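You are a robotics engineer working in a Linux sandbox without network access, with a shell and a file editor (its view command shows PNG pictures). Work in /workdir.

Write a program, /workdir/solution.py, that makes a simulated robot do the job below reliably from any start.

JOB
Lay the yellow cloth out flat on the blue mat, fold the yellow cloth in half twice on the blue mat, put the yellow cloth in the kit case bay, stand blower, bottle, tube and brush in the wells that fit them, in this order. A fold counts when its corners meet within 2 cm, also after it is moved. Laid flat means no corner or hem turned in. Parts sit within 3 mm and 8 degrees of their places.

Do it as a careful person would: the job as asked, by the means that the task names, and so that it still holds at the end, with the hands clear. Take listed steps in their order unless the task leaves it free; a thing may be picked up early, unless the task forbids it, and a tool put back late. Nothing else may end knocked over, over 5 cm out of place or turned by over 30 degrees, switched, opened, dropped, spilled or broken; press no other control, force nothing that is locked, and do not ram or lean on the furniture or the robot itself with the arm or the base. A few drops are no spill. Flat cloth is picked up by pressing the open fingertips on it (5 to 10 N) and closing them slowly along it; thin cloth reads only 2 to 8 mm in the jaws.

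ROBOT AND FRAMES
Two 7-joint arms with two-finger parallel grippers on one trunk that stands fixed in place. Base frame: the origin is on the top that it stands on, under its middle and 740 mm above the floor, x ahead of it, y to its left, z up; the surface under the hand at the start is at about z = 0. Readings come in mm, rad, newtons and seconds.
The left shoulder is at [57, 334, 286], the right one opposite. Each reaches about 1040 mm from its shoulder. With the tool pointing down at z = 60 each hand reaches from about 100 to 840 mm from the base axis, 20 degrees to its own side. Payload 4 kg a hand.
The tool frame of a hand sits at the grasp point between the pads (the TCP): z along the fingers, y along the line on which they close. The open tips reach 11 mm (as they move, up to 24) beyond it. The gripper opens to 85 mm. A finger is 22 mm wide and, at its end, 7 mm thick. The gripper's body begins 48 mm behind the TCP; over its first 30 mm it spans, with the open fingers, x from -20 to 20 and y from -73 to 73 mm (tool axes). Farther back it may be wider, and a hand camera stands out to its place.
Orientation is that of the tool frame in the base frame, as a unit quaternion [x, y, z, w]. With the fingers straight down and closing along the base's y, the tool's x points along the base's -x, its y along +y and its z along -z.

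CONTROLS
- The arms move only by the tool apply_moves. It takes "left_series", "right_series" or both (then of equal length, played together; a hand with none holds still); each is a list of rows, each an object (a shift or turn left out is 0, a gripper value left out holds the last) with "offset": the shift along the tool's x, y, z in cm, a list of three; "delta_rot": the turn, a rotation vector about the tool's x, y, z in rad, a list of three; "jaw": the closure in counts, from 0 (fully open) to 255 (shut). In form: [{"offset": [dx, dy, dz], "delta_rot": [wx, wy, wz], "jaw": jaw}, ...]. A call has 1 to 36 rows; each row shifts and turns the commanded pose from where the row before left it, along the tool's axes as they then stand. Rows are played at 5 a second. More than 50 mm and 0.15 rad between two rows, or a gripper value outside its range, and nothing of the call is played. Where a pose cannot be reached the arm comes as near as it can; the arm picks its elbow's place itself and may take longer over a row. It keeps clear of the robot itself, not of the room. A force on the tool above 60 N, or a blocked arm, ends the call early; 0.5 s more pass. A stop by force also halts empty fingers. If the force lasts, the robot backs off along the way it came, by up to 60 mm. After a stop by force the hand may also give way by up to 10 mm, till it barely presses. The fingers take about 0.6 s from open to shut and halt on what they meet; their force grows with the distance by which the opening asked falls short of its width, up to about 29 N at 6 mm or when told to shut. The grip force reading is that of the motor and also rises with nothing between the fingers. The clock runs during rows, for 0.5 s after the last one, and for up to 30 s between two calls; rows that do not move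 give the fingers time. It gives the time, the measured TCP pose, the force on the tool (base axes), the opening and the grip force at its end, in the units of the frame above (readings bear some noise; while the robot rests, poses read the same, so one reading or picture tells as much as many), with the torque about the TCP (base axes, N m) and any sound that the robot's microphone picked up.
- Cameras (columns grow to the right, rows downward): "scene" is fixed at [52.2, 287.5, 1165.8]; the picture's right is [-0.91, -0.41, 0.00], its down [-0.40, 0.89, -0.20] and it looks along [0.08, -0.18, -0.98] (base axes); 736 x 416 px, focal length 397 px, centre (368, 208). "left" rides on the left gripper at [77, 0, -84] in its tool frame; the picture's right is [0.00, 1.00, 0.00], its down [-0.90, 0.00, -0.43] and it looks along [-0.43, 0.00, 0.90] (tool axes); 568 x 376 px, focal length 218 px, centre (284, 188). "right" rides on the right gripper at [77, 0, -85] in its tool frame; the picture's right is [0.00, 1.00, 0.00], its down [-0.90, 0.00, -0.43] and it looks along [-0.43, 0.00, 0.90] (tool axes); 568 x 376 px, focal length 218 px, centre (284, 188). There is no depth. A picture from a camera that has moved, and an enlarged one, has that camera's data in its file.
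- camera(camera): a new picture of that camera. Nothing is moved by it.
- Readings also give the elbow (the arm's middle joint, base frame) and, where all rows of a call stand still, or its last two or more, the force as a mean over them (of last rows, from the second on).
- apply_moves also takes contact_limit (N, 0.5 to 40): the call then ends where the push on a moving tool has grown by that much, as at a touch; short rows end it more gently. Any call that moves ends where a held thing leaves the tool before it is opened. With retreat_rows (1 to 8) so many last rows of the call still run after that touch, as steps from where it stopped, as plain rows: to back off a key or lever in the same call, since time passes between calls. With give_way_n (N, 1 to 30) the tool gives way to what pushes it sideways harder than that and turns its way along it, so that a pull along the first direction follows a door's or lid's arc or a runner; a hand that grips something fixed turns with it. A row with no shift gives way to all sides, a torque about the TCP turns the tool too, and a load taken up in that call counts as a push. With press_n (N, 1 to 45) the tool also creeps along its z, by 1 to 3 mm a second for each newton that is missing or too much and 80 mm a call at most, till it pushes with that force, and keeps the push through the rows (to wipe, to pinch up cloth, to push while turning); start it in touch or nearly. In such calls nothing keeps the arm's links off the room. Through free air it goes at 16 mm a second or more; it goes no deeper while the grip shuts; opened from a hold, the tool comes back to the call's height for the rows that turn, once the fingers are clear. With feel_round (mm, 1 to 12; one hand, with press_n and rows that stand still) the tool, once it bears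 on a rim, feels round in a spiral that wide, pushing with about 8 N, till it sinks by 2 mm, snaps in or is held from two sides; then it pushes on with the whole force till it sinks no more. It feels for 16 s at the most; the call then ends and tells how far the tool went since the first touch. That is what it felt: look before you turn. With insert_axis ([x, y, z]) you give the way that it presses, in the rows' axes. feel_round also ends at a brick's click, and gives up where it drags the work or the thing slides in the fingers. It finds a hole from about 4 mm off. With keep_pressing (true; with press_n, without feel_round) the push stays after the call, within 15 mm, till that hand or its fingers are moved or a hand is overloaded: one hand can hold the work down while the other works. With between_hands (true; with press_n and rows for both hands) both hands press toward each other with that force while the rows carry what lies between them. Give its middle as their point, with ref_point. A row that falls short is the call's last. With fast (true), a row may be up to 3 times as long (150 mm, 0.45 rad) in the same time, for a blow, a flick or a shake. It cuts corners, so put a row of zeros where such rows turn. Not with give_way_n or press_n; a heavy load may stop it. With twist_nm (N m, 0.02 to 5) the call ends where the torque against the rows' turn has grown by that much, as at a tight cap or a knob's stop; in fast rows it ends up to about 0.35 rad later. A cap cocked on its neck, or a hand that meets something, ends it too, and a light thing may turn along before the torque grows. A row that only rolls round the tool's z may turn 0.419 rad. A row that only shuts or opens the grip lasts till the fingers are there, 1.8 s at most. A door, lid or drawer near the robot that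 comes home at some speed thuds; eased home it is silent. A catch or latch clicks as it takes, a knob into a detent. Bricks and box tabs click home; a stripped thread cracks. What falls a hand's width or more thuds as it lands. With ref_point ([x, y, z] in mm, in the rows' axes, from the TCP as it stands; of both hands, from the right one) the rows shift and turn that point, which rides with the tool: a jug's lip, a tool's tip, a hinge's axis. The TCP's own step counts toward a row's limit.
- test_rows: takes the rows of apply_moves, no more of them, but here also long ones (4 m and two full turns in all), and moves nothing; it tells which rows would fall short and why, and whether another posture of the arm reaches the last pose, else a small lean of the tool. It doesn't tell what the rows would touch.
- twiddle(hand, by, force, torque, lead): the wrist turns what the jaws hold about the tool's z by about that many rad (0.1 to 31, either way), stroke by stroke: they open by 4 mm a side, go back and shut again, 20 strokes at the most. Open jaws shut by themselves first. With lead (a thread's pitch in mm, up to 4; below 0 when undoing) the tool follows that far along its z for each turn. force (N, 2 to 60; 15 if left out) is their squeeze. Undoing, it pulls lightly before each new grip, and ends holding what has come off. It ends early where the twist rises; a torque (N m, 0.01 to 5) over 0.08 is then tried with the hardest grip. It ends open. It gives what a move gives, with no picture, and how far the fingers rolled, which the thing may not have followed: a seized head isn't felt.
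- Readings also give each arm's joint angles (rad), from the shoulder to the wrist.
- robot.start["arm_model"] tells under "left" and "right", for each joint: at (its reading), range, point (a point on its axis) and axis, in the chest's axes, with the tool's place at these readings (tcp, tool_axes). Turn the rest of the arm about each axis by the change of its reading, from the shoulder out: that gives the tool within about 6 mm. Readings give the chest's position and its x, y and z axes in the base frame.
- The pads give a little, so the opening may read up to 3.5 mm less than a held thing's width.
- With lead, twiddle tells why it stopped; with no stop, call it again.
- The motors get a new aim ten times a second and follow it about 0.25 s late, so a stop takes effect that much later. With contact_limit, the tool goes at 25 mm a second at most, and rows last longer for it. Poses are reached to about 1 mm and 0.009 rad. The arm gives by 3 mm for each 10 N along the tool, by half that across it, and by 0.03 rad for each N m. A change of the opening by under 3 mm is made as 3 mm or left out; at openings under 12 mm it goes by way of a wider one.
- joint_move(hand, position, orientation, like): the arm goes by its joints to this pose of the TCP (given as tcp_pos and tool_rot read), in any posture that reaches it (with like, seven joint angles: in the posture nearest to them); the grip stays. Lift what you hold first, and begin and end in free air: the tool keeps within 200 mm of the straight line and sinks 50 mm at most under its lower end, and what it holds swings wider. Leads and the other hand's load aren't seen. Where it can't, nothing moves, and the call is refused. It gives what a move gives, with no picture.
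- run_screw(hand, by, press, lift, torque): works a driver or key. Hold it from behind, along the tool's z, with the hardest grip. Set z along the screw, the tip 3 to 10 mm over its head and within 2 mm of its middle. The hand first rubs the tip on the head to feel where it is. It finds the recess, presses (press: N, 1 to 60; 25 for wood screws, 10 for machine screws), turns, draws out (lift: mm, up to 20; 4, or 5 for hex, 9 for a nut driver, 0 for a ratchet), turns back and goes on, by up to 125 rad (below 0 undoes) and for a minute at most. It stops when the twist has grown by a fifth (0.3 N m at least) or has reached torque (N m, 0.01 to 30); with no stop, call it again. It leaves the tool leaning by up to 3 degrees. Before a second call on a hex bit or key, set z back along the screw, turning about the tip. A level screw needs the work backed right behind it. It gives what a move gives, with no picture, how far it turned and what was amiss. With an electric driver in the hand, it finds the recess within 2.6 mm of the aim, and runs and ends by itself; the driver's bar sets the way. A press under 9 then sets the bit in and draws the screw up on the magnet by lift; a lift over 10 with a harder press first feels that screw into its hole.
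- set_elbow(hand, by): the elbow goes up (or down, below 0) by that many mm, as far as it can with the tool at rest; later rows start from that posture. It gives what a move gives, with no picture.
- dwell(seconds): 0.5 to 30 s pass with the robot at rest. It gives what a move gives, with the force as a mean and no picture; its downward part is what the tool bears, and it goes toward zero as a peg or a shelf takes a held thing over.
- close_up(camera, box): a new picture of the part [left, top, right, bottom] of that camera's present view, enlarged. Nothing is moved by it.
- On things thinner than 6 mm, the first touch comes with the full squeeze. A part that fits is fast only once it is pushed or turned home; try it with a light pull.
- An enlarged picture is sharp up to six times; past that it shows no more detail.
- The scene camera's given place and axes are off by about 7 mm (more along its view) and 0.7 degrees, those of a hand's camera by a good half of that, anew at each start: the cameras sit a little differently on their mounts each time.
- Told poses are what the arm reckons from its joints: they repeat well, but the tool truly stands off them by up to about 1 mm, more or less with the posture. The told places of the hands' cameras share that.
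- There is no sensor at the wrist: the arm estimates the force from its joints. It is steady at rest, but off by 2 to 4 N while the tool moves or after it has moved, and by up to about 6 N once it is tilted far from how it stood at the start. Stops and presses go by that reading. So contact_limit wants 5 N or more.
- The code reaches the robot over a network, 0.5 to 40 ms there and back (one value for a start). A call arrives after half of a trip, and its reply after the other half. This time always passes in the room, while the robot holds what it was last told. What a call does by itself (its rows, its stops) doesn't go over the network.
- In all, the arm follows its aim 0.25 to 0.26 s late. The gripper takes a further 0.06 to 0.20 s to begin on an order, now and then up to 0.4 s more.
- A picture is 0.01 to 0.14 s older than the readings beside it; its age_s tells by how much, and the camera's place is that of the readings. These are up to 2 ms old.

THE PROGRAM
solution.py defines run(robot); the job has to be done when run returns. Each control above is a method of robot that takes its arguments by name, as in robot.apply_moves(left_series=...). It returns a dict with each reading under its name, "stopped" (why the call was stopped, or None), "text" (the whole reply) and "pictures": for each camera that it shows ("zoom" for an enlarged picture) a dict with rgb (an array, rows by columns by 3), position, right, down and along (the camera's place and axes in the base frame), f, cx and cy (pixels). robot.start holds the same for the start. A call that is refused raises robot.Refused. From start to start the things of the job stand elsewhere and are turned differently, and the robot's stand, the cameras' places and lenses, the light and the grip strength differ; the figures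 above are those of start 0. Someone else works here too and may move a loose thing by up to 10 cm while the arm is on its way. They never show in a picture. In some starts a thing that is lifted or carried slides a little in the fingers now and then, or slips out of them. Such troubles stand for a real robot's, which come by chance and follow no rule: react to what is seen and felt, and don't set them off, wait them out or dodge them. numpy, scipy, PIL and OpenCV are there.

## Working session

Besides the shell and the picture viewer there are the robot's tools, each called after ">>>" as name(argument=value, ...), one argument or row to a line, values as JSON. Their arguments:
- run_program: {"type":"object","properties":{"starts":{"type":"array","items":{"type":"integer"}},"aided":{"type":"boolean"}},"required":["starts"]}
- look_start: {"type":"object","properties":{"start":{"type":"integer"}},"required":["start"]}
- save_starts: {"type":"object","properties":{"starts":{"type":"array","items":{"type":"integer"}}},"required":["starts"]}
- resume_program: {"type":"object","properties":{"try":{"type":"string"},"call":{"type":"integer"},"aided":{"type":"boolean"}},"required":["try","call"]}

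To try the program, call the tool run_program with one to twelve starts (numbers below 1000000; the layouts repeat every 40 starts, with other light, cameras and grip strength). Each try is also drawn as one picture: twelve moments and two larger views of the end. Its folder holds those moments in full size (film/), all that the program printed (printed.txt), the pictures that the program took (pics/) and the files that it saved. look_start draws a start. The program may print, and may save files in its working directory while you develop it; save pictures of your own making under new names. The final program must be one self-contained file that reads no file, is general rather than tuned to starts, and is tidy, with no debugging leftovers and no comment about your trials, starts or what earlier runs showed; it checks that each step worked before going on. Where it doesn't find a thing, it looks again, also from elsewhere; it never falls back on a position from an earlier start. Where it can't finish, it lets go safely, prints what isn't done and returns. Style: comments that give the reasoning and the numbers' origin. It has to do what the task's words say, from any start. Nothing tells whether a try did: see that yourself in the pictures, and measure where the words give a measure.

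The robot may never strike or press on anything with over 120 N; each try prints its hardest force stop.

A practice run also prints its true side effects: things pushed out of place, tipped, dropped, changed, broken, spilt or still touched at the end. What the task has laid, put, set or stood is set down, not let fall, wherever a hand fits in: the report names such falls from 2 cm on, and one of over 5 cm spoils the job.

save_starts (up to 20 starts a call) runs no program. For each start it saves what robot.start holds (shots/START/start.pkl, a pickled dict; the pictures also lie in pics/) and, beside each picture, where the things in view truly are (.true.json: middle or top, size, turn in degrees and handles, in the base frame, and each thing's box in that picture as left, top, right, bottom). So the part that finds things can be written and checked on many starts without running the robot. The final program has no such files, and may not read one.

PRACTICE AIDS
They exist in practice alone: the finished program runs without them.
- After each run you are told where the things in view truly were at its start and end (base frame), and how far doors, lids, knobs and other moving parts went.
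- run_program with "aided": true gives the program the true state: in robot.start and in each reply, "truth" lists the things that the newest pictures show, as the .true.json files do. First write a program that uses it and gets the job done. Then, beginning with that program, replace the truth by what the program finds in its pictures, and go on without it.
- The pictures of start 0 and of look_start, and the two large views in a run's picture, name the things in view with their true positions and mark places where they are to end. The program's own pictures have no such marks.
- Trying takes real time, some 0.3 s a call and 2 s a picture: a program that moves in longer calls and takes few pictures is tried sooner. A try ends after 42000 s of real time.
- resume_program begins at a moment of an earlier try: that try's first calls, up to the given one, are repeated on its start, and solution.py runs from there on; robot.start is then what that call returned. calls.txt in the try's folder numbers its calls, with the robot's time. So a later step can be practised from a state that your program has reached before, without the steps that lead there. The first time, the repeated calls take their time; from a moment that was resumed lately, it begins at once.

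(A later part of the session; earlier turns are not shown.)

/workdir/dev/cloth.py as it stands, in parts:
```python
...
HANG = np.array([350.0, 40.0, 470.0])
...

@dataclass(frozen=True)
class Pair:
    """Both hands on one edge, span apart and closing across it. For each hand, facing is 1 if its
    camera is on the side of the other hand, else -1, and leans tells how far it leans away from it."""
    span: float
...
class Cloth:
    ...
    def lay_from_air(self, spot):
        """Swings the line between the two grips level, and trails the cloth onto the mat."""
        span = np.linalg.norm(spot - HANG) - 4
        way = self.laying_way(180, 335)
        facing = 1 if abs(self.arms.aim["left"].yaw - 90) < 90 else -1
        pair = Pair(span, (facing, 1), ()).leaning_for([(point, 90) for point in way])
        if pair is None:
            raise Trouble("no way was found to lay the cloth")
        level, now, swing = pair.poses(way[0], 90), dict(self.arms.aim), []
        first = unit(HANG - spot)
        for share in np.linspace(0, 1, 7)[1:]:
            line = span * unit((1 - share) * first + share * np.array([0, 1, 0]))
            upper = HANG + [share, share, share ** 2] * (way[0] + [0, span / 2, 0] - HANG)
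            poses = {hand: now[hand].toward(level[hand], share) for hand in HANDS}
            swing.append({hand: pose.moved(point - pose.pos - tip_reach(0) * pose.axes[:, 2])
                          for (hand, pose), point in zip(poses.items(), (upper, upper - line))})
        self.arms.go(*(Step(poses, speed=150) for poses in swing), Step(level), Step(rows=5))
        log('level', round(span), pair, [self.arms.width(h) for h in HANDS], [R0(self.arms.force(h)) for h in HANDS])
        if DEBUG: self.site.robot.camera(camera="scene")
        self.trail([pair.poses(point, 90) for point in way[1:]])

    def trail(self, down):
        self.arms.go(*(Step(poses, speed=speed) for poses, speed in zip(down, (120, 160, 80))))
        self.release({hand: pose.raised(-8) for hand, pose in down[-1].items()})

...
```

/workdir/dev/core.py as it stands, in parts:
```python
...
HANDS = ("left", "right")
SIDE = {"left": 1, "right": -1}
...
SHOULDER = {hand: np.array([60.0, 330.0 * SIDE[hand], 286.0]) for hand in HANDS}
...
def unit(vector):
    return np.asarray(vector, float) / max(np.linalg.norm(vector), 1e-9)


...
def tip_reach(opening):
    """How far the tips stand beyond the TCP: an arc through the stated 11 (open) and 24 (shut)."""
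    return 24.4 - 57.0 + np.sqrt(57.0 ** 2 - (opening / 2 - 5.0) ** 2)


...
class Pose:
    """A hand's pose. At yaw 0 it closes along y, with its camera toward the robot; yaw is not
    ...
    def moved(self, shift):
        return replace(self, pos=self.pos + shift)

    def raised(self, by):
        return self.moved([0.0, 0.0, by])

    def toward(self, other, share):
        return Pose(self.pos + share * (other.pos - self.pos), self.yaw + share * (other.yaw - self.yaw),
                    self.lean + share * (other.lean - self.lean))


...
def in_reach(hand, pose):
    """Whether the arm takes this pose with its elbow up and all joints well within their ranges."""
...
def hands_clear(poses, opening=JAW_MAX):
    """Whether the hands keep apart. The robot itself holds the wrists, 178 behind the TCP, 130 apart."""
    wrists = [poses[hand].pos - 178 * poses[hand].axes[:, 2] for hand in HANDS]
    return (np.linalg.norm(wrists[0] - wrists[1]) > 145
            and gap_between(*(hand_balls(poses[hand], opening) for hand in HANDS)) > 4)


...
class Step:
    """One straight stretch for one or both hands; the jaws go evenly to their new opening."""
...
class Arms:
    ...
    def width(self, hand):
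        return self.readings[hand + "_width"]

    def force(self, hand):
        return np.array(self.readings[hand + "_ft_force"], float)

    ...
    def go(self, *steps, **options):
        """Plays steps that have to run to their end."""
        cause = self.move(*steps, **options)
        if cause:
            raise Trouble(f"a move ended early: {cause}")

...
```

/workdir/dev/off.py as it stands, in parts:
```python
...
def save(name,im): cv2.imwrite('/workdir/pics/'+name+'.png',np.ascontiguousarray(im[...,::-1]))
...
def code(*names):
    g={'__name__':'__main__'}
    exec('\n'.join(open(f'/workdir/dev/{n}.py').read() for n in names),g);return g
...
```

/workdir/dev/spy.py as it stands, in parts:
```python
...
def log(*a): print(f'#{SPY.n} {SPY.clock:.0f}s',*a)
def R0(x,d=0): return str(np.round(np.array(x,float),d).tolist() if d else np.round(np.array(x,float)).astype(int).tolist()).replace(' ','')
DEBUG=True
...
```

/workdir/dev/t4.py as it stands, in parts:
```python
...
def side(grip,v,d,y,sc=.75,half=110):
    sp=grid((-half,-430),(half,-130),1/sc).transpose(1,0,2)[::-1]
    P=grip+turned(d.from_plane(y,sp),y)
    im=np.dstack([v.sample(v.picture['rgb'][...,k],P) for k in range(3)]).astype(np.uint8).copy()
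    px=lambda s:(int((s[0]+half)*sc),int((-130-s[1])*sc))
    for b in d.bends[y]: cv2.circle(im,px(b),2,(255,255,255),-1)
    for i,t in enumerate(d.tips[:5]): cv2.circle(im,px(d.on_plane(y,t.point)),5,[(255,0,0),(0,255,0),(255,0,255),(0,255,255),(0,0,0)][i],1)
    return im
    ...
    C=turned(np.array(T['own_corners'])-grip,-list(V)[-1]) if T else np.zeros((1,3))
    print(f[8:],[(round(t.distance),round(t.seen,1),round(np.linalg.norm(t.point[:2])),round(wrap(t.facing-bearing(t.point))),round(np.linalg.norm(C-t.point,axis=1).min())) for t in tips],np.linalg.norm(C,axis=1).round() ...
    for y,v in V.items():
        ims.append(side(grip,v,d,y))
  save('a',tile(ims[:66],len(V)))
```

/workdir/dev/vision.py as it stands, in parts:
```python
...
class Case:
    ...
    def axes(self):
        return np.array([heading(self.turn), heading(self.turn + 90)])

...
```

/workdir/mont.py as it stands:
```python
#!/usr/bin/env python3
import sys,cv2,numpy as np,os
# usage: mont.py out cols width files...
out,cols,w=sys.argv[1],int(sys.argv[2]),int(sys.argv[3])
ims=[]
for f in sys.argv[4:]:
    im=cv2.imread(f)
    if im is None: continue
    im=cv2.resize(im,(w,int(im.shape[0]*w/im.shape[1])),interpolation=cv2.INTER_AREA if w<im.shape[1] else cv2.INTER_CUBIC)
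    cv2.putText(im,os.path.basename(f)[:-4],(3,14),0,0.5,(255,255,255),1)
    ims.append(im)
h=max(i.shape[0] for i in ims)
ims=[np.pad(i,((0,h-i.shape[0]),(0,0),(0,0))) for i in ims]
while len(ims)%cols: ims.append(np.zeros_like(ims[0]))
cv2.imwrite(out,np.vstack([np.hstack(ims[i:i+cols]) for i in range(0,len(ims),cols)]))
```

```bash
cd /workdir/dev; python3 - <<'E'
s=open('cloth.py').read()
s=s.replace('''

@dataclass(frozen=True)
class Pair:''','''

def holding(point, yaw, lean):
    """The pose that has the shut fingertips' middle at this point."""
    pose = Pose(point, yaw, lean)
    return pose.moved(-tip_reach(0) * pose.axes[:, 2])


def eased(hand, pose):
    """The pose, leant about its fingertips as little as it takes to be in reach; None if no lean does."""
    tips = pose.pos + tip_reach(0) * pose.axes[:, 2]
    away = unit((pose.wrist - SHOULDER[hand])[:2])
    options = (holding(tips, pose.yaw, pose.lean + way * more * away) for more in range(0, 41, 4) for way in (1, -1))
    return next((option for option in options if in_reach(hand, option)), None)


@dataclass(frozen=True)
class Pair:''',1)
a=s.index('        span = np.linalg.norm(spot - HANG) - 4');b=s.index('    def trail(self')
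s=s[:a]+'''        span = np.linalg.norm(spot - HANG) - 4
        y = self.high[1] - 15 - max(span / 2, 170)
        yaws = {"left": 90 if self.arms.aim["left"].yaw < 180 else 255, "right": -90}
        way = [{hand: eased(hand, holding([self.site.far + dx, y + SIDE[hand] * span / 2, z], yaws[hand], (0, 0)))
                for hand in HANDS} for dx, z in ((30, 335), (-35, 270), (-165, 140), (-285, 25), (-310, 8))]
        now, first, swing = dict(self.arms.aim), unit(HANG - spot), []
        for share in np.linspace(0, 1, 7)[1:]:
            line = span * unit((1 - share) * first + share * np.array([0, 1, 0]))
            upper = HANG + [share, share, share ** 2] * ([self.site.far + 30, y + span / 2, 335] - HANG)
            poses = {hand: now[hand].toward(way[0][hand], share) for hand in HANDS}
            swing.append({hand: holding(point, pose.yaw, pose.lean)
                          for (hand, pose), point in zip(poses.items(), (upper, upper - line))})
        self.arms.go(*(Step(poses, speed=150) for poses in swing), Step(rows=5))
        log('level', round(span), [self.arms.width(h) for h in HANDS], [R0(self.arms.force(h)) for h in HANDS])
        if DEBUG: self.site.robot.camera(camera="scene")
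        self.arms.go(*(Step(poses, speed=140) for poses in way[1:]),
                     Step({hand: pose.raised(6) for hand, pose in way[-1].items()}, dict.fromkeys(HANDS, 36), rows=3), Step(rows=2),
                     Step({hand: pose.raised(90) for hand, pose in way[-1].items()}, speed=150))

'''+s[b:]
open('cloth.py','w').write(s)
E
cd ..; ./mk core vision survey outline hang cloth spy e10; cd dev; python3 - <<'E'
from off import *
G=code('core','vision','survey','outline','hang','cloth');globals().update({k:v for k,v in G.items() if not k.startswith('__')})
for cx,cy in((345,360),(295,260),(345,260),(295,360)):
 for span in(230,390):
  for yl in(90,255):
   y=cy-135-15-max(span/2,170);yaws={'left':yl,'right':-90}
   way=[{h:eased(h,holding([cx+186+dx,y+SIDE[h]*span/2,z],yaws[h],(0,0))) for h in HANDS} for dx,z in((30,335),(-35,270),(-165,140),(-285,25),(-310,8))]
   print(cx,cy,span,yl,[[p and int(np.linalg.norm(p.lean)) for p in w.values()] for w in way],[all(w.values()) and bool(hands_clear(w,36)) for w in way])
E
```

```text
345 360 230 90 [[0, 0], [0, 0], [0, 0], [0, 0], [3, 0]] [True, True, True, True, True]
345 360 230 255 [[0, 0], [0, 0], [0, 0], [0, 0], [3, 0]] [True, True, True, True, True]
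345 360 390 90 [[0, 0], [0, 0], [0, 0], [8, 4], [12, 8]] [True, True, True, True, True]
345 360 390 255 [[0, 0], [0, 0], [0, 0], [8, 4], [12, 8]] [True, True, True, True, True]
295 260 230 90 [[0, 0], [0, 0], [0, 0], [0, 8], [0, 12]] [True, True, True, True, True]
295 260 230 255 [[0, 0], [0, 0], [0, 0], [0, 8], [0, 12]] [True, True, True, True, True]
295 260 390 90 [[0, 0], [0, 0], [0, 0], [0, 20], [3, 24]] [True, True, True, True, True]
295 260 390 255 [[0, 0], [0, 0], [0, 0], [0, 20], [3, 24]] [True, True, True, True, True]
345 260 230 90 [[0, 0], [0, 0], [0, 0], [0, 4], [0, 7]] [True, True, True, True, True]
345 260 230 255 [[0, 0], [0, 0], [0, 0], [0, 4], [0, 7]] [True, True, True, True, True]
345 260 390 90 [[0, 0], [0, 0], [0, 0], [0, 11], [0, 15]] [True, True, True, True, True]
345 260 390 255 [[0, 0], [0, 0], [0, 0], [0, 11], [0, 15]] [True, True, True, True, True]
295 360 230 90 [[0, 0], [0, 0], [0, 0], [8, 0], [7, 0]] [True, True, True, True, True]
295 360 230 255 [[0, 0], [0, 0], [0, 0], [8, 0], [7, 0]] [True, True, True, True, True]
295 360 390 90 [[0, 0], [0, 0], [0, 0], [12, 8], [16, 11]] [True, True, True, True, True]
295 360 390 255 [[0, 0], [0, 0], [0, 0], [12, 8], [16, 11]] [True, True, True, True, True]
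```

>>> run_program(
  starts=[6,20,19,9,14,22,4,18],
  aided=true,
)

```text
start 6: the program crashed; ended at 138 s after 95 calls; force stops 0; side effects: none; picture: runs/015_start6/film.png
truly, at the start (base frame, mm): yellow cloth middle [315.0, 42.0, 19.0], its own corners [[336.0, -80.0, 13.0], [301.0, 7.0, 1.0], [380.0, 123.0, 1.0], [253.0, 9.0, 11.0]], 22% lying open; blue mat top [235.0, 60.0, 0.0], turned 90.0 degrees; kit case bay top [377.0, 360.0, 4.0], turned 90.0 degrees; air blower middle [221.0, -201.0, 58.0], turned -140.0 degrees; lens fluid bottle middle [385.0, -224.0, 40.0], turned -7.0 degrees; swab tube middle [321.0, -176.0, 40.0], turned 85.0 degrees; lens brush middle [290.0, -248.0, 37.0], turned 128.0 degrees; kit case middle [345.0, 360.0, 14.0], turned 90.0 degrees
truly, at the end (base frame, mm): yellow cloth middle [340.0, 21.0, 17.0], its own corners [[402.0, 47.0, 1.0], [236.0, 49.0, 5.0], [232.0, -54.0, 1.0], [394.0, -56.0, 1.0]], 21% lying open; blue mat top [235.0, 60.0, 0.0], turned 90.0 degrees; kit case bay top [377.0, 360.0, 4.0], turned 90.0 degrees; air blower middle [221.0, -201.0, 58.0], turned -140.0 degrees; lens fluid bottle middle [385.0, -224.0, 40.0], turned -7.0 degrees; swab tube middle [321.0, -176.0, 40.0], turned 85.0 degrees; lens brush middle [290.0, -248.0, 37.0], turned 128.0 degrees
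truly, parts that move: brown shipping box lid flap turns from 90 (shut) to 0 (open) degrees: 0 at the start, 0 to 0 on the way, 0 at the end; brown shipping box lid turns from 90 (shut) to 0 (open) degrees: 0 at the start, 0 to 0 on the way, 0 at the end; brown shipping box right lid wing turns from 90 (shut) to 0 (open) degrees: 0 at the start, 0 to 0 on the way, 0 at the end; brown shipping box left lid wing turns from 90 (shut) to 0 (open) degrees: 0 at the start, 0 to 0 on the way, 0 at the end
#35 31s pinch {'left': (0.0, 9.1)}
#41 42s pinch {'left': (0.0, 12.9)}
#47 60s pinch {'left': (2.4, 8.0)}
-15 [[-47,-33,-5],[58,-53,-192],[13,25,-301],[-8,-5,-194]]
15 [[-45,-33,-4],[53,-58,-192],[14,19,-303],[-6,-7,-195]]
45 [[-45,-33,-3],[76,-36,-203],[18,21,-320],[30,-34,-199]]
75 [[-42,-32,-8],[82,-28,-216],[25,33,-326],[54,-38,-198]]
105 [[-42,-32,-8],[84,-23,-216],[23,30,-327],[58,-36,-198]]
135 [[-41,-33,-8],[80,-28,-217],[25,30,-327],[52,-39,-199]]
165 [[-40,-33,-9],[70,-42,-217],[36,23,-328],[40,-47,-199]]
195 [[-38,-34,-9],[64,-49,-217],[39,18,-329],[29,-53,-199]]
225 [[-38,-34,-9],[49,-60,-216],[44,11,-328],[16,-51,-199]]
255 [[-38,-33,-9],[47,-60,-217],[44,11,-329],[13,-51,-200]]
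285 [[-39,-33,-9],[48,-60,-217],[44,10,-329],[13,-52,-200]]
#71 90s [(166, 6.2), (161, 5.8), (166, 5.7), (159, 5.5), (287, 3.6), (304, 3.5), (216, 2.6), (276, 2.4), (190, 2.4), (211, 2.0)]
#75 107s snatch 287 3.6 [321,32,202] -90 2.0 [378,-576,411]
#76 111s level 266 [2.0, 2.0] ['[0,-2,3]', '[-1,3,0]']
#93 133s pinch {'left': (1.6, 7.1)}
[#95 138s] ['stopped in row 15 (left hand): the held thing left the tool; the commanded pose is now the measured one']
Traceback (most recent call last):
  File "solution.py", line 1251, in run
    d=c.scan();log([(round(t.distance),round(t.seen,1)) for t in d.tips])
  File "solution.py", line 1084, in scan
    self.arms.go(Step({"left": tips_at(HANG, yaws[0], 0), "right": WATCH}, {"right": JAW_MAX}, speed=150), Step(rows=8))
    ~~~~~~~~~~~~^^^^^^^^^^^^^^^^^^^^^^^^^^^^^^^^^^^^^^^^^^^^^^^^^^^^^^^^^^^^^^^^^^^^^^^^^^^^^^^^^^^^^^^^^^^^^^^^^^^^^^^^
  File "solution.py", line 257, in go
    raise Trouble(f"a move ended early: {cause}")
<run_path>.Trouble: a move ended early: stopped in row 15 (left hand): the held thing left the tool; the commanded pose is now the measured one

start 20: the program crashed; ended at 172 s after 113 calls; force stops 0; side effects: oc cloth is still touched; picture: runs/015_start20/film.png
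truly, at the start (base frame, mm): yellow cloth middle [283.0, 7.0, 20.0], its own corners [[276.0, -119.0, 11.0], [251.0, -23.0, 7.0], [356.0, 127.0, 3.0], [249.0, -24.0, 64.0]], 21% lying open; blue mat top [235.0, 60.0, 0.0], turned 90.0 degrees; kit case bay top [377.0, 360.0, 4.0], turned 90.0 degrees; air blower middle [337.0, -204.0, 58.0], turned 3.0 degrees; lens fluid bottle middle [212.0, -262.0, 40.0], turned -123.0 degrees; swab tube middle [339.0, -299.0, 40.0], turned -65.0 degrees; lens brush middle [266.0, -268.0, 37.0], turned 57.0 degrees; kit case middle [345.0, 360.0, 14.0], turned 90.0 degrees
truly, at the end (base frame, mm): yellow cloth middle [358.0, 28.0, 273.0], its own corners [[336.0, 91.0, 88.0], [337.0, 71.0, 201.0], [346.0, 49.0, 463.0], [304.0, 8.0, 207.0]], 9% lying open; blue mat top [235.0, 60.0, 0.0], turned 90.0 degrees; kit case bay top [377.0, 360.0, 4.0], turned 90.0 degrees; air blower middle [336.0, -202.0, 58.0], turned 6.0 degrees; lens fluid bottle middle [212.0, -262.0, 40.0], turned -123.0 degrees; swab tube middle [339.0, -299.0, 40.0], turned -65.0 degrees; lens brush middle [266.0, -268.0, 37.0], turned 57.0 degrees
truly, parts that move: brown shipping box lid flap turns from 90 (shut) to 0 (open) degrees: 0 at the start, 0 to 0 on the way, 0 at the end; brown shipping box lid turns from 90 (shut) to 0 (open) degrees: 0 at the start, 0 to 0 on the way, 0 at the end; brown shipping box right lid wing turns from 90 (shut) to 0 (open) degrees: 0 at the start, 0 to 0 on the way, 0 at the end; brown shipping box left lid wing turns from 90 (shut) to 0 (open) degrees: 0 at the start, 0 to 0 on the way, 0 at the end
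[40,35,-345],[13,-32,-161]]
135 [[-40,45,-44],[-35,-43,-264],[39,33,-346],[14,-30,-161]]
165 [[-40,42,-46],[-33,-44,-266],[39,33,-347],[16,-31,-163]]
195 [[-41,43,-46],[-33,-44,-266],[36,34,-348],[15,-30,-164]]
225 [[-42,44,-45],[-33,-45,-266],[34,34,-347],[15,-29,-163]]
255 [[-43,46,-45],[-32,-45,-266],[34,36,-348],[16,-28,-164]]
285 [[-41,47,-45],[-33,-44,-266],[35,36,-348],[17,-27,-164]]
#65 75s [(165, 6.9), (164, 5.9), (164, 5.8), (170, 5.2), (335, 4.9), (307, 4.1), (165, 4.0), (264, 3.7), (314, 3.4), (274, 2.6), (293, 1.8), (264, 1.8)]
#70 110s snatch 264 3.7 [343,13,226] -90 2.3 [345,-597,444]
#71 114s level 241 [1.7, 2.3] ['[1,0,1]', '[0,0,0]']
#88 140s pinch {'left': (2.0, 4.5)}
-15 [[-41,43,-381],[-22,11,-269],[-18,0,-9],[-1,-43,-267]]
15 [[-39,40,-382],[-23,9,-269],[-17,2,-9],[0,-42,-267]]
45 [[-37,45,-382],[-23,12,-268],[-16,1,-9],[-6,-42,-267]]
75 [[-37,43,-383],[-24,13,-269],[-16,0,-9],[-8,-43,-267]]
105 [[-39,39,-382],[-24,12,-268],[-12,-1,-7],[-7,-44,-266]]
135 [[-47,11,-383],[-24,0,-269],[-11,-1,-7],[9,-47,-265]]
165 [[-48,31,-382],[-26,5,-269],[-11,-1,-8],[4,-49,-264]]
195 [[-47,37,-382],[-26,3,-269],[-11,-1,-7],[5,-50,-263]]
225 [[-49,30,-382],[-26,1,-269],[-11,-1,-7],[8,-51,-264]]
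255 [[-36,54,-382],[-28,14,-269],[-10,-2,-7],[-11,-49,-262]]
285 [[-53,5,-382],[-33,-1,-269],[-10,-2,-7],[15,-55,-263]]
#112 170s [(164, 7.4), (165, 7.2), (167, 5.4), (337, 5.1), (310, 3.4), (301, 3.0), (355, 2.9), (311, 2.9), (284, 2.6), (359, 2.5)]
[#113 172s] ['right hand out of reach, approached as far as the arm can: row 3 (row 3: joint 4 at its end (1 is at the shoulder); short by 26.0 mm and 0.07 rad)']
Traceback (most recent call last):
  File "solution.py", line 1253, in run
    spot=c.snatch(t)
  File "solution.py", line 1101, in snatch
    self.arms.go(Step({"left": tips_at(HANG, yaw, 0), "right": ready}, {"right": 56}, rows=turn_rows), Step(rows=10))
    ~~~~~~~~~~~~^^^^^^^^^^^^^^^^^^^^^^^^^^^^^^^^^^^^^^^^^^^^^^^^^^^^^^^^^^^^^^^^^^^^^^^^^^^^^^^^^^^^^^^^^^^^^^^^^^^^^
  File "solution.py", line 257, in go
    raise Trouble(f"a move ended early: {cause}")
<run_path>.Trouble: a move ended early: right hand out of reach, approached as far as the arm can: row 3 (row 3: joint 4 at its end (1 is at the shoulder); short by 26.0 mm and 0.07 rad)

start 19: the program crashed; ended at 26 s after 34 calls; force stops 0; side effects: none; picture: runs/015_start19/film.png
truly, at the start (base frame, mm): yellow cloth middle [232.0, 46.0, 17.0], its own corners [[283.0, -97.0, 1.0], [231.0, 4.0, 1.0], [234.0, 138.0, 1.0], [238.0, 13.0, 49.0]], 24% lying open; blue mat top [235.0, 60.0, 0.0], turned 90.0 degrees; kit case bay top [377.0, 360.0, 4.0], turned 90.0 degrees; air blower middle [385.0, -205.0, 58.0], turned -162.0 degrees; lens fluid bottle middle [161.0, -302.0, 40.0], turned -24.0 degrees; swab tube middle [178.0, -149.0, 40.0], turned -163.0 degrees; lens brush middle [298.0, -253.0, 37.0], turned 70.0 degrees; kit case middle [345.0, 360.0, 14.0],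 turned 90.0 degrees
truly, at the end (base frame, mm): yellow cloth middle [232.0, 46.0, 17.0], its own corners [[283.0, -97.0, 1.0], [231.0, 4.0, 1.0], [234.0, 138.0, 1.0], [238.0, 13.0, 49.0]], 24% lying open; blue mat top [235.0, 60.0, 0.0], turned 90.0 degrees; kit case bay top [377.0, 360.0, 4.0], turned 90.0 degrees; air blower middle [385.0, -205.0, 58.0], turned -162.0 degrees; lens fluid bottle middle [161.0, -302.0, 40.0], turned -24.0 degrees; swab tube middle [178.0, -149.0, 40.0], turned -163.0 degrees; lens brush middle [298.0, -253.0, 37.0], turned 70.0 degrees; kit case middle [345.0, 360.0, 14.0], turned 90.0 degrees
truly, parts that move: brown shipping box lid flap turns from 90 (shut) to 0 (open) degrees: 0 at the start, 0 to 0 on the way, 0 at the end; brown shipping box lid turns from 90 (shut) to 0 (open) degrees: 0 at the start, 0 to 0 on the way, 0 at the end; brown shipping box right lid wing turns from 90 (shut) to 0 (open) degrees: 0 at the start, 0 to 0 on the way, 0 at the end; brown shipping box left lid wing turns from 90 (shut) to 0 (open) degrees: 0 at the start, 0 to 0 on the way, 0 at the end
[#34 26s] ["left hand out of reach, approached as far as the arm can: row 9 (row 9: the arm would meet the robot's body; short by 9.0 mm and 0.035 rad)"]
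Traceback (most recent call last):
  File "solution.py", line 1250, in run
    if not any(c.take_corner(q) for q in qs[:3]): continue
           ~~~^^^^^^^^^^^^^^^^^^^^^^^^^^^^^^^^^^
  File "solution.py", line 1250, in <genexpr>
    if not any(c.take_corner(q) for q in qs[:3]): continue
               ~~~~~~~~~~~~~^^^
  File "solution.py", line 1075, in take_corner
    if not self.pinch({"left": pose}, opening):
           ~~~~~~~~~~^^^^^^^^^^^^^^^^^^^^^^^^^
  File "solution.py", line 1043, in pinch
    self.site.travel({hand: pose.raised(70) for hand, pose in poses.items()}, opening or PINCH)
    ~~~~~~~~~~~~~~~~^^^^^^^^^^^^^^^^^^^^^^^^^^^^^^^^^^^^^^^^^^^^^^^^^^^^^^^^^^^^^^^^^^^^^^^^^^^
  File "solution.py", line 736, in travel
    self.arms.settle(Step(high), *(Step(poses, dict.fromkeys(HANDS, opening)) for poses in way[1:]))
    ~~~~~~~~~~~~~~~~^^^^^^^^^^^^^^^^^^^^^^^^^^^^^^^^^^^^^^^^^^^^^^^^^^^^^^^^^^^^^^^^^^^^^^^^^^^^^^^^
  File "solution.py", line 261, in settle
    self.go(*steps, Step(rows=2))
    ~~~~~~~^^^^^^^^^^^^^^^^^^^^^^
  File "solution.py", line 257, in go
    raise Trouble(f"a move ended early: {cause}")
<run_path>.Trouble: a move ended early: left hand out of reach, approached as far as the arm can: row 9 (row 9: the arm would meet the robot's body; short by 9.0 mm and 0.035 rad)

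start 9: the program crashed; ended at 63 s after 59 calls; force stops 0; side effects: oc cloth is still touched; picture: runs/015_start9/film.png
truly, at the start (base frame, mm): yellow cloth middle [304.0, 16.0, 18.0], its own corners [[306.0, -109.0, 1.0], [266.0, -16.0, 11.0], [333.0, 63.0, 2.0], [362.0, 23.0, 50.0]], 22% lying open; blue mat top [235.0, 60.0, 0.0], turned 90.0 degrees; kit case bay top [377.0, 360.0, 4.0], turned 90.0 degrees; air blower middle [147.0, -138.0, 58.0], turned 155.0 degrees; lens fluid bottle middle [365.0, -323.0, 40.0], turned 116.0 degrees; swab tube middle [263.0, -244.0, 40.0], turned -110.0 degrees; lens brush middle [350.0, -198.0, 37.0], turned 56.0 degrees; kit case middle [345.0, 360.0, 14.0], turned 90.0 degrees
truly, at the end (base frame, mm): yellow cloth middle [371.0, 28.0, 401.0], its own corners [[357.0, 98.0, 394.0], [403.0, 41.0, 414.0], [379.0, 38.0, 214.0], [327.0, -9.0, 418.0]], 10% lying open; blue mat top [235.0, 60.0, 0.0], turned 90.0 degrees; kit case bay top [377.0, 360.0, 4.0], turned 90.0 degrees; air blower middle [147.0, -138.0, 58.0], turned 155.0 degrees; lens fluid bottle middle [365.0, -323.0, 40.0], turned 116.0 degrees; swab tube middle [263.0, -244.0, 40.0], turned -110.0 degrees; lens brush middle [350.0, -198.0, 37.0], turned 56.0 degrees
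truly, parts that move: brown shipping box lid flap turns from 90 (shut) to 0 (open) degrees: 0 at the start, 0 to 0 on the way, 0 at the end; brown shipping box lid turns from 90 (shut) to 0 (open) degrees: 0 at the start, 0 to 0 on the way, 0 at the end; brown shipping box right lid wing turns from 90 (shut) to 0 (open) degrees: 0 at the start, 0 to 0 on the way, 0 at the end; brown shipping box left lid wing turns from 90 (shut) to 0 (open) degrees: 0 at the start, 0 to 0 on the way, 0 at the end
#35 33s pinch {'left': (7.1, 12.2)}
285 [[10,47,-84],[56,13,-50],[38,-14,-249],[-26,-54,-34]]
255 [[8,50,-83],[55,14,-51],[36,-13,-250],[-25,-54,-36]]
225 [[8,52,-83],[54,13,-51],[34,-13,-250],[-21,-57,-38]]
195 [[8,51,-83],[55,11,-52],[33,-14,-250],[-22,-57,-38]]
165 [[8,52,-82],[54,11,-52],[32,-13,-251],[-20,-57,-38]]
135 [[8,52,-82],[54,10,-53],[30,-13,-251],[-19,-57,-39]]
105 [[5,51,-82],[53,11,-54],[29,-11,-252],[-18,-57,-39]]
75 [[3,52,-82],[51,12,-55],[28,-10,-253],[-19,-58,-41]]
45 [[2,52,-81],[52,12,-55],[30,-8,-253],[-17,-58,-42]]
15 [[0,51,-82],[51,13,-56],[29,-8,-254],[-14,-56,-47]]
-15 [[-8,58,-76],[51,15,-56],[29,6,-256],[-10,-53,-52]]
Traceback (most recent call last):
  File "solution.py", line 1251, in run
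    d=c.scan();log([(round(t.distance),round(t.seen,1)) for t in d.tips])
  File "solution.py", line 1091, in scan
    return Drape(HANG, views)
  File "solution.py", line 915, in __init__
    mask, line = largest_patch(view.sample(view.colours["deep yellow"], plane))
                 ~~~~~~~~~~~~~^^^^^^^^^^^^^^^^^^^^^^^^^^^^^^^^^^^^^^^^^^^^^^^^^
  File "solution.py", line 823, in largest_patch
    raise Trouble("the yellow cloth wasn't found")
<run_path>.Trouble: the yellow cloth wasn't found

start 14: the program ran to its end; ended at 175 s after 124 calls; force stops 0; side effects: none; picture: runs/015_start14/film.png
truly, at the start (base frame, mm): yellow cloth middle [241.0, 30.0, 20.0], its own corners [[245.0, -88.0, 1.0], [227.0, 0.0, 11.0], [276.0, 157.0, 1.0], [225.0, 10.0, 47.0]], 19% lying open; blue mat top [235.0, 60.0, 0.0], turned 90.0 degrees; kit case bay top [377.0, 360.0, 4.0], turned 90.0 degrees; air blower middle [390.0, -135.0, 58.0], turned 34.0 degrees; lens fluid bottle middle [441.0, -220.0, 40.0], turned 33.0 degrees; swab tube middle [324.0, -277.0, 40.0], turned 137.0 degrees; lens brush middle [232.0, -165.0, 37.0], turned 56.0 degrees; kit case middle [345.0, 360.0, 14.0], turned 90.0 degrees
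truly, at the end (base frame, mm): yellow cloth middle [355.0, 29.0, 2.0], its own corners [[208.0, 175.0, 1.0], [504.0, 176.0, 1.0], [503.0, -134.0, 2.0], [201.0, -122.0, 1.0]], 94% lying open; blue mat top [235.0, 60.0, 0.0], turned 90.0 degrees; kit case bay top [377.0, 360.0, 4.0], turned 90.0 degrees; air blower middle [390.0, -135.0, 58.0], turned 34.0 degrees; lens fluid bottle middle [441.0, -220.0, 40.0], turned 33.0 degrees; swab tube middle [324.0, -277.0, 40.0], turned 137.0 degrees; lens brush middle [232.0, -165.0, 37.0], turned 56.0 degrees; kit case middle [345.0, 360.0, 14.0], turned 90.0 degrees
truly, parts that move: brown shipping box lid flap turns from 90 (shut) to 0 (open) degrees: 0 at the start, 0 to 0 on the way, 0 at the end; brown shipping box lid turns from 90 (shut) to 0 (open) degrees: 0 at the start, 0 to 0 on the way, 0 at the end; brown shipping box right lid wing turns from 90 (shut) to 0 (open) degrees: 0 at the start, 0 to 0 on the way, 0 at the end; brown shipping box left lid wing turns from 90 (shut) to 0 (open) degrees: 0 at the start, 0 to 0 on the way, 0 at the end
#35 31s pinch {'left': (2.7, 6.2)}
-15 [[-59,-54,-361],[-80,26,-263],[10,5,-17],[-11,77,-203]]
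15 [[-43,-61,-361],[-85,27,-262],[10,3,-17],[-16,81,-202]]
45 [[-34,-64,-362],[-84,36,-261],[10,3,-16],[-3,81,-201]]
75 [[-38,-65,-362],[-85,32,-262],[11,1,-16],[7,77,-203]]
105 [[-38,-65,-363],[-83,33,-263],[11,0,-16],[17,71,-203]]
135 [[-40,-64,-363],[-83,35,-262],[12,-1,-16],[21,69,-203]]
165 [[-37,-64,-364],[-83,32,-263],[12,-2,-16],[32,54,-206]]
195 [[-34,-63,-364],[-86,30,-263],[13,-2,-16],[39,39,-209]]
225 [[-35,-59,-364],[-86,24,-264],[12,-1,-16],[43,23,-210]]
255 [[-28,-56,-365],[-89,16,-264],[10,3,-17],[34,0,-212]]
285 [[-27,-56,-365],[-87,15,-265],[9,4,-17],[35,-2,-213]]
#59 61s [(173, 7.0), (168, 6.1), (164, 5.7), (170, 5.1), (285, 5.0), (367, 4.8), (275, 4.4), (314, 3.4), (297, 2.7), (286, 2.6), (290, 2.3), (273, 2.1), (263, 2.1), (249, 2.0), (244, 2.0), (334, 1.9), (318, 1.8)]
#64 80s snatch 275 4.4 [352,-25,224] -90 1.9 [309,-632,441]
#65 83s level 250 [2.3, 1.9] ['[0,1,-1]', '[-2,-1,0]']
#82 110s pinch {'left': (1.5, 3.8)}
-15 [[-20,1,-1],[-20,4,-285],[27,54,-418],[-43,8,-295]]
15 [[-20,0,-1],[-21,-2,-285],[13,52,-419],[-44,-2,-296]]
45 [[-20,0,-1],[-22,1,-285],[23,52,-419],[-45,4,-296]]
75 [[-19,-1,-1],[-23,-2,-285],[16,54,-419],[-46,-2,-296]]
105 [[-20,-1,-1],[-23,-8,-285],[-2,55,-418],[-44,-15,-296]]
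135 [[-19,-1,0],[-21,-14,-285],[-13,54,-418],[-42,-25,-296]]
165 [[-19,-1,-1],[-17,-20,-286],[-21,48,-419],[-35,-33,-297]]
195 [[-19,0,-1],[-18,-21,-285],[-23,46,-419],[-36,-36,-296]]
225 [[-18,1,0],[-18,-18,-285],[-23,48,-418],[-36,-33,-296]]
255 [[-17,1,-1],[-18,-19,-285],[-24,48,-419],[-34,-35,-296]]
285 [[-16,1,-2],[-18,-17,-286],[-18,51,-419],[-36,-30,-297]]
#106 140s [(164, 8.5), (164, 6.4), (163, 6.1), (368, 3.3), (407, 3.1), (327, 1.8), (380, 1.6), (292, 1.5)]
#111 159s snatch 292 1.5 [353,16,197] -90 1.5 [321,-386,611]
#112 164s level 270 [1.5, 1.5] ['[-1,-2,0]', '[-2,-1,1]']

start 22: the program ran to its end; ended at 176 s after 124 calls; force stops 0; side effects: none; picture: runs/015_start22/film.png
truly, at the start (base frame, mm): yellow cloth middle [237.0, 47.0, 20.0], its own corners [[214.0, -73.0, 1.0], [209.0, 23.0, 12.0], [309.0, 171.0, 1.0], [198.0, 21.0, 28.0]], 17% lying open; blue mat top [235.0, 60.0, 0.0], turned 90.0 degrees; kit case bay top [377.0, 360.0, 4.0], turned 90.0 degrees; air blower middle [314.0, -291.0, 58.0], turned 31.0 degrees; lens fluid bottle middle [206.0, -138.0, 40.0], turned 60.0 degrees; swab tube middle [307.0, -122.0, 40.0], turned -112.0 degrees; lens brush middle [395.0, -195.0, 37.0], turned 81.0 degrees; kit case middle [345.0, 360.0, 14.0], turned 90.0 degrees; brown shipping box lid flap middle [315.0, 643.0, 2.0], turned to 0.0 degrees (shut 90.0, open 0.0)
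truly, at the end (base frame, mm): yellow cloth middle [277.0, 2.0, 6.0], its own corners [[212.0, 158.0, 30.0], [222.0, -100.0, 13.0], [300.0, -72.0, 1.0], [434.0, 21.0, 1.0]], 47% lying open; blue mat top [235.0, 60.0, 0.0], turned 90.0 degrees; kit case bay top [377.0, 360.0, 4.0], turned 90.0 degrees; air blower middle [314.0, -291.0, 58.0], turned 31.0 degrees; lens fluid bottle middle [206.0, -138.0, 40.0], turned 60.0 degrees; swab tube middle [384.0, -257.0, 12.0], turned 161.0 degrees; lens brush middle [395.0, -195.0, 37.0], turned 81.0 degrees; kit case middle [345.0, 360.0, 14.0], turned 90.0 degrees
truly, parts that move: brown shipping box lid flap turns from 90 (shut) to 0 (open) degrees: 0 at the start, 0 to 0 on the way, 0 at the end; brown shipping box lid turns from 90 (shut) to 0 (open) degrees: 0 at the start, 0 to 0 on the way, 0 at the end; brown shipping box right lid wing turns from 90 (shut) to 0 (open) degrees: 0 at the start, 0 to 0 on the way, 0 at the end; brown shipping box left lid wing turns from 90 (shut) to 0 (open) degrees: 0 at the start, 0 to 0 on the way, 0 at the end
#35 33s pinch {'left': (1.5, 11.4)}
-15 [[-13,35,-348],[-31,-18,-295],[10,-38,-73],[-34,-51,-158]]
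15 [[-14,37,-348],[-33,-15,-295],[9,-40,-72],[-35,-50,-159]]
45 [[-13,37,-347],[-33,-14,-295],[10,-40,-72],[-35,-49,-159]]
75 [[-12,37,-348],[-33,-13,-296],[10,-39,-72],[-37,-48,-159]]
105 [[-13,37,-348],[-32,-12,-295],[10,-38,-72],[-35,-49,-159]]
135 [[-11,37,-349],[-30,-10,-297],[10,-37,-73],[-37,-47,-161]]
165 [[-11,36,-349],[-30,-9,-296],[10,-37,-72],[-39,-46,-161]]
195 [[-10,38,-349],[-29,-8,-297],[10,-37,-72],[-40,-45,-161]]
225 [[-8,37,-350],[-30,-7,-297],[11,-36,-72],[-40,-44,-162]]
255 [[-7,37,-350],[-28,-8,-297],[10,-38,-72],[-40,-44,-162]]
285 [[-6,37,-350],[-28,-7,-297],[11,-38,-72],[-41,-43,-162]]
#59 63s [(166, 8.5), (162, 8.0), (344, 5.5), (291, 5.4), (313, 5.2), (163, 4.5), (235, 3.0), (287, 2.3), (329, 2.1), (291, 1.8), (298, 1.5)]
#64 89s snatch 291 5.4 [341,-26,208] -90 2.2 [326,-654,326]
#65 93s level 266 [1.5, 2.2] ['[-2,-1,-1]', '[-2,-2,-1]']
#82 114s pinch {'left': (1.5, 6.2)}
-15 [[-20,0,0],[-31,-19,-275],[12,60,-402],[-29,-28,-269]]
15 [[-19,0,0],[-31,-16,-274],[11,52,-402],[-29,-26,-269]]
45 [[-18,0,0],[-33,-16,-274],[1,53,-403],[-28,-27,-270]]
75 [[-17,-1,0],[-31,-23,-274],[-11,45,-403],[-22,-33,-271]]
105 [[-17,1,-1],[-26,-31,-274],[-25,28,-404],[-13,-40,-274]]
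135 [[-16,1,0],[-32,-26,-273],[-25,37,-403],[-21,-36,-274]]
165 [[-15,0,0],[-31,-25,-273],[-24,39,-403],[-20,-36,-273]]
195 [[-14,1,0],[-31,-26,-272],[-24,38,-403],[-20,-37,-273]]
225 [[-13,-1,0],[-29,-28,-272],[-24,37,-403],[-18,-38,-273]]
255 [[-12,0,-1],[-29,-26,-273],[-22,36,-404],[-18,-37,-274]]
285 [[-11,0,0],[-29,-27,-273],[-20,40,-403],[-18,-38,-274]]
#106 144s [(164, 8.1), (157, 7.8), (157, 6.2), (272, 4.4), (365, 4.0), (388, 3.6), (359, 2.2), (286, 2.0), (312, 1.8), (343, 1.6)]
#111 160s snatch 272 4.4 [347,21,217] -90 1.5 [371,-605,355]
#112 164s level 250 [1.5, 1.5] ['[-2,-4,0]', '[-1,0,-1]']

start 4: the program ran to its end; ended at 191 s after 123 calls; force stops 0; side effects: none; picture: runs/015_start4/film.png
truly, at the start (base frame, mm): yellow cloth middle [285.0, 27.0, 18.0], its own corners [[267.0, -112.0, 1.0], [261.0, 0.0, 1.0], [373.0, 108.0, 1.0], [237.0, 2.0, 38.0]], 22% lying open; blue mat top [235.0, 60.0, 0.0], turned 90.0 degrees; kit case bay top [377.0, 360.0, 4.0], turned 90.0 degrees; air blower middle [192.0, -271.0, 58.0], turned -70.0 degrees; lens fluid bottle middle [250.0, -170.0, 40.0], turned -110.0 degrees; swab tube middle [285.0, -221.0, 40.0], turned -170.0 degrees; lens brush middle [298.0, -118.0, 37.0], turned 76.0 degrees; kit case middle [345.0, 360.0, 14.0], turned 90.0 degrees
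truly, at the end (base frame, mm): yellow cloth middle [268.0, -7.0, 7.0], its own corners [[293.0, -175.0, 2.0], [420.0, 5.0, 9.0], [210.0, 151.0, 10.0], [231.0, -95.0, 23.0]], 45% lying open; blue mat top [235.0, 60.0, 0.0], turned 90.0 degrees; kit case bay top [377.0, 360.0, 4.0], turned 90.0 degrees; air blower middle [192.0, -271.0, 58.0], turned -70.0 degrees; lens fluid bottle middle [250.0, -170.0, 40.0], turned -110.0 degrees; swab tube middle [285.0, -221.0, 40.0], turned -170.0 degrees; lens brush middle [246.0, -127.0, 8.0], turned 104.0 degrees; kit case middle [345.0, 360.0, 14.0], turned 90.0 degrees
truly, parts that move: brown shipping box lid flap turns from 90 (shut) to 0 (open) degrees: 0 at the start, 0 to 0 on the way, 0 at the end; brown shipping box lid turns from 90 (shut) to 0 (open) degrees: 0 at the start, 0 to 0 on the way, 0 at the end; brown shipping box right lid wing turns from 90 (shut) to 0 (open) degrees: 0 at the start, 0 to 0 on the way, 0 at the end; brown shipping box left lid wing turns from 90 (shut) to 0 (open) degrees: 0 at the start, 0 to 0 on the way, 0 at the end
#35 36s pinch {'left': (2.1, 5.1)}
-15 [[-17,7,-10],[-40,11,-262],[77,14,-396],[-11,5,-261]]
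15 [[-17,6,-11],[-38,9,-262],[78,12,-396],[-8,4,-262]]
45 [[-18,4,-12],[-37,10,-263],[76,15,-396],[-8,5,-262]]
75 [[-19,4,-12],[-36,10,-263],[76,13,-397],[-7,3,-263]]
105 [[-20,4,-11],[-36,6,-263],[68,17,-397],[-6,1,-262]]
135 [[-20,4,-12],[-35,0,-263],[71,21,-397],[-5,-2,-263]]
165 [[-21,4,-12],[-35,-8,-263],[67,25,-397],[-5,-6,-263]]
195 [[-21,4,-11],[-33,-15,-262],[65,29,-396],[-3,-11,-262]]
225 [[-21,6,-11],[-32,-18,-263],[62,35,-396],[-2,-12,-262]]
255 [[-22,5,-12],[-29,-22,-263],[60,34,-397],[0,-15,-263]]
285 [[-22,7,-11],[-29,-23,-263],[58,36,-397],[0,-15,-263]]
#59 67s [(162, 7.2), (158, 6.2), (153, 5.7), (155, 4.9), (159, 4.8), (156, 4.6), (232, 3.6), (310, 3.1), (254, 3.1), (312, 2.4), (281, 2.0), (299, 2.0), (267, 1.9), (346, 1.7)]
#64 81s snatch 254 3.1 [357,28,234] -90 1.6 [358,-590,429]
#65 85s level 232 [2.1, 1.6] ['[-1,-3,0]', '[0,3,-2]']
#82 125s pinch {'left': (2.1, 3.0)}
285 [[-31,-3,-386],[23,52,-252],[-17,10,-9],[-14,16,-271]]
255 [[-28,2,-386],[21,52,-252],[-17,9,-9],[-16,16,-271]]
225 [[-29,6,-386],[22,53,-253],[-18,9,-9],[-20,17,-271]]
195 [[-32,9,-387],[24,54,-254],[-19,8,-10],[-26,14,-270]]
165 [[-31,-1,-389],[6,52,-257],[-18,6,-11],[-32,-8,-270]]
135 [[-28,-9,-389],[1,50,-256],[-18,6,-10],[-28,-9,-270]]
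105 [[-26,0,-389],[8,50,-257],[-16,9,-8],[-29,-3,-270]]
75 [[-28,-3,-389],[5,50,-257],[-15,9,-7],[-29,-6,-270]]
45 [[-28,-18,-388],[-3,47,-257],[-14,10,-5],[-27,-11,-270]]
15 [[-22,-28,-389],[-12,43,-257],[-15,10,-6],[-26,-20,-270]]
-15 [[-18,-33,-390],[-15,41,-258],[-13,11,-6],[-24,-21,-270]]
#106 155s [(160, 7.7), (157, 5.4), (152, 5.4), (154, 5.1), (385, 4.8), (364, 4.7), (154, 4.0), (300, 3.1), (273, 2.3), (312, 2.1), (257, 1.9), (291, 1.9), (328, 1.9), (353, 1.8), (231, 1.7)]
#110 175s snatch 273 2.3 [362,37,214] -90 2.1 [391,-589,302]
#111 179s level 252 [1.6, 2.1] ['[-1,-4,1]', '[-1,4,-2]']

start 18: the program crashed; ended at 118 s after 83 calls; force stops 0; side effects: none; picture: runs/015_start18/film.png
truly, at the start (base frame, mm): yellow cloth middle [199.0, 33.0, 16.0], its own corners [[263.0, -73.0, 18.0], [191.0, -13.0, 6.0], [246.0, 148.0, 3.0], [133.0, -23.0, 1.0]], 27% lying open; blue mat top [185.0, 60.0, 0.0], turned 90.0 degrees; kit case bay top [327.0, 360.0, 4.0], turned 90.0 degrees; air blower middle [220.0, -304.0, 58.0], turned -134.0 degrees; lens fluid bottle middle [309.0, -195.0, 40.0], turned 100.0 degrees; swab tube middle [293.0, -273.0, 40.0], turned 168.0 degrees; lens brush middle [365.0, -194.0, 37.0], turned 74.0 degrees; kit case middle [295.0, 360.0, 14.0], turned 90.0 degrees
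truly, at the end (base frame, mm): yellow cloth middle [353.0, 41.0, 11.0], its own corners [[503.0, 33.0, 1.0], [470.0, 122.0, 2.0], [380.0, 143.0, 2.0], [261.0, -64.0, 2.0]], 39% lying open; blue mat top [185.0, 60.0, 0.0], turned 90.0 degrees; kit case bay top [327.0, 360.0, 4.0], turned 90.0 degrees; air blower middle [220.0, -304.0, 58.0], turned -134.0 degrees; lens fluid bottle middle [309.0, -195.0, 40.0], turned 100.0 degrees; swab tube middle [293.0, -273.0, 40.0], turned 168.0 degrees; lens brush middle [365.0, -194.0, 37.0], turned 74.0 degrees
truly, parts that move: brown shipping box lid flap turns from 90 (shut) to 0 (open) degrees: 0 at the start, 0 to 0 on the way, 0 at the end; brown shipping box lid turns from 90 (shut) to 0 (open) degrees: 0 at the start, 0 to 0 on the way, 0 at the end; brown shipping box right lid wing turns from 90 (shut) to 0 (open) degrees: 0 at the start, 0 to 0 on the way, 0 at the end; brown shipping box left lid wing turns from 90 (shut) to 0 (open) degrees: 0 at the start, 0 to 0 on the way, 0 at the end
#35 37s pinch {'left': (1.9, 3.1)}
-15 [[-29,-65,-392],[2,3,-261],[28,7,3],[13,12,-270]]
15 [[-20,-63,-392],[3,4,-260],[28,6,3],[12,13,-270]]
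45 [[-17,-65,-393],[5,4,-261],[29,5,2],[15,13,-272]]
75 [[-16,-66,-394],[5,2,-261],[29,0,2],[18,12,-273]]
105 [[-12,-66,-395],[5,2,-262],[28,0,2],[18,12,-274]]
135 [[-8,-66,-396],[6,2,-262],[28,-1,3],[18,11,-275]]
165 [[-3,-63,-396],[4,6,-263],[26,0,3],[16,17,-275]]
195 [[-3,-64,-395],[4,6,-262],[24,0,4],[16,16,-275]]
225 [[-1,-63,-396],[4,7,-263],[23,0,4],[16,18,-276]]
255 [[-1,-62,-396],[4,7,-263],[23,1,5],[16,17,-276]]
285 [[-6,-65,-396],[6,5,-262],[22,1,5],[19,14,-275]]
#59 66s [(169, 8.5), (161, 8.3), (159, 6.3), (165, 5.1), (161, 4.8), (312, 4.1), (303, 3.7), (331, 3.6), (355, 3.5), (373, 3.3), (292, 2.8), (391, 2.8), (249, 1.9), (351, 1.9), (265, 1.8)]
#63 88s snatch 303 3.7 [372,-12,192] -90 1.9 [340,-626,392]
#64 92s level 279 [1.9, 1.9] ['[0,1,-1]', '[-2,0,1]']
#81 113s pinch {'left': (1.2, 7.1)}
[#83 118s] ['stopped in row 10 (left hand): the held thing left the tool; the commanded pose is now the measured one']
Traceback (most recent call last):
  File "solution.py", line 1251, in run
    d=c.scan();log([(round(t.distance),round(t.seen,1)) for t in d.tips])
  File "solution.py", line 1084, in scan
    self.arms.go(Step({"left": tips_at(HANG, yaws[0], 0), "right": WATCH}, {"right": JAW_MAX}, speed=150), Step(rows=8))
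    ~~~~~~~~~~~~^^^^^^^^^^^^^^^^^^^^^^^^^^^^^^^^^^^^^^^^^^^^^^^^^^^^^^^^^^^^^^^^^^^^^^^^^^^^^^^^^^^^^^^^^^^^^^^^^^^^^^^^
  File "solution.py", line 257, in go
    raise Trouble(f"a move ended early: {cause}")
<run_path>.Trouble: a move ended early: stopped in row 10 (left hand): the held thing left the tool; the commanded pose is now the measured one
```

```bash
cd /workdir; python3 mont.py pics/a.png 6 310 runs/015_start{14,22,4}/o[012].png runs/015_start{6,20,18}/o[01].png runs/015_start9/o0.png; cd dev; python3 - <<'E'
s=open('t4.py').read().replace("save('a'","save('b'").replace("d.tips[:5]","[t for t in d.tips if t.distance>185][:5]").replace("for t in tips]","for t in tips if t.distance>185][:6]");open('t4.py','w').write(s)
E
python3 t4.py ../runs/015_start{14,22,4}/scan[01].pkl
```

```text
015_start14/scan0.pkl [(285, 5.0, 67, -43, 55), (367, 4.8, 74, 19, 14), (275, 4.4, 88, -2, 14), (314, 3.4, 9, 70, 77), (297, 2.7, 26, -70, 87), (286, 2.6, 56, -55, 39)] [370. 279.  20. 216.]
015_start14/scan1.pkl [(368, 3.3, 28, 21, 66), (407, 3.1, 61, 9, 18), (327, 1.8, 55, -22, 75), (380, 1.6, 73, 21, 55), (292, 1.5, 44, -5, 13)] [ 16. 287. 423. 301.]
015_start22/scan0.pkl [(344, 5.5, 36, -65, 10), (291, 5.4, 89, 6, 81), (313, 5.2, 69, 1, 41), (235, 3.0, 78, -3, 110), (287, 2.3, 45, -50, 65), (329, 2.1, 43, -55, 41)] [352. 298.  82. 172.]
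015_start22/scan1.pkl [(272, 4.4, 39, 5, 5), (365, 4.0, 52, -2, 55), (388, 3.6, 41, 49, 19), (359, 2.2, 28, 38, 50), (286, 2.0, 43, -44, 56), (312, 1.8, 76, -6, 101)] [ 11. 276. 405. 277.]
015_start4/scan0.pkl [(232, 3.6, 43, -20, 41), (310, 3.1, 79, 5, 78), (254, 3.1, 32, -13, 27), (312, 2.4, 54, 36, 81), (281, 2.0, 37, -85, 28), (299, 2.0, 67, -39, 60)] [ 26. 266. 403. 263.]
015_start4/scan1.pkl [(385, 4.8, 28, 4, 34), (364, 4.7, 26, -21, 58), (300, 3.1, 72, -9, 96), (273, 2.3, 26, -30, 9), (312, 2.1, 68, -22, 88), (257, 1.9, 56, 27, 67)] [392. 262.  18. 272.]
```

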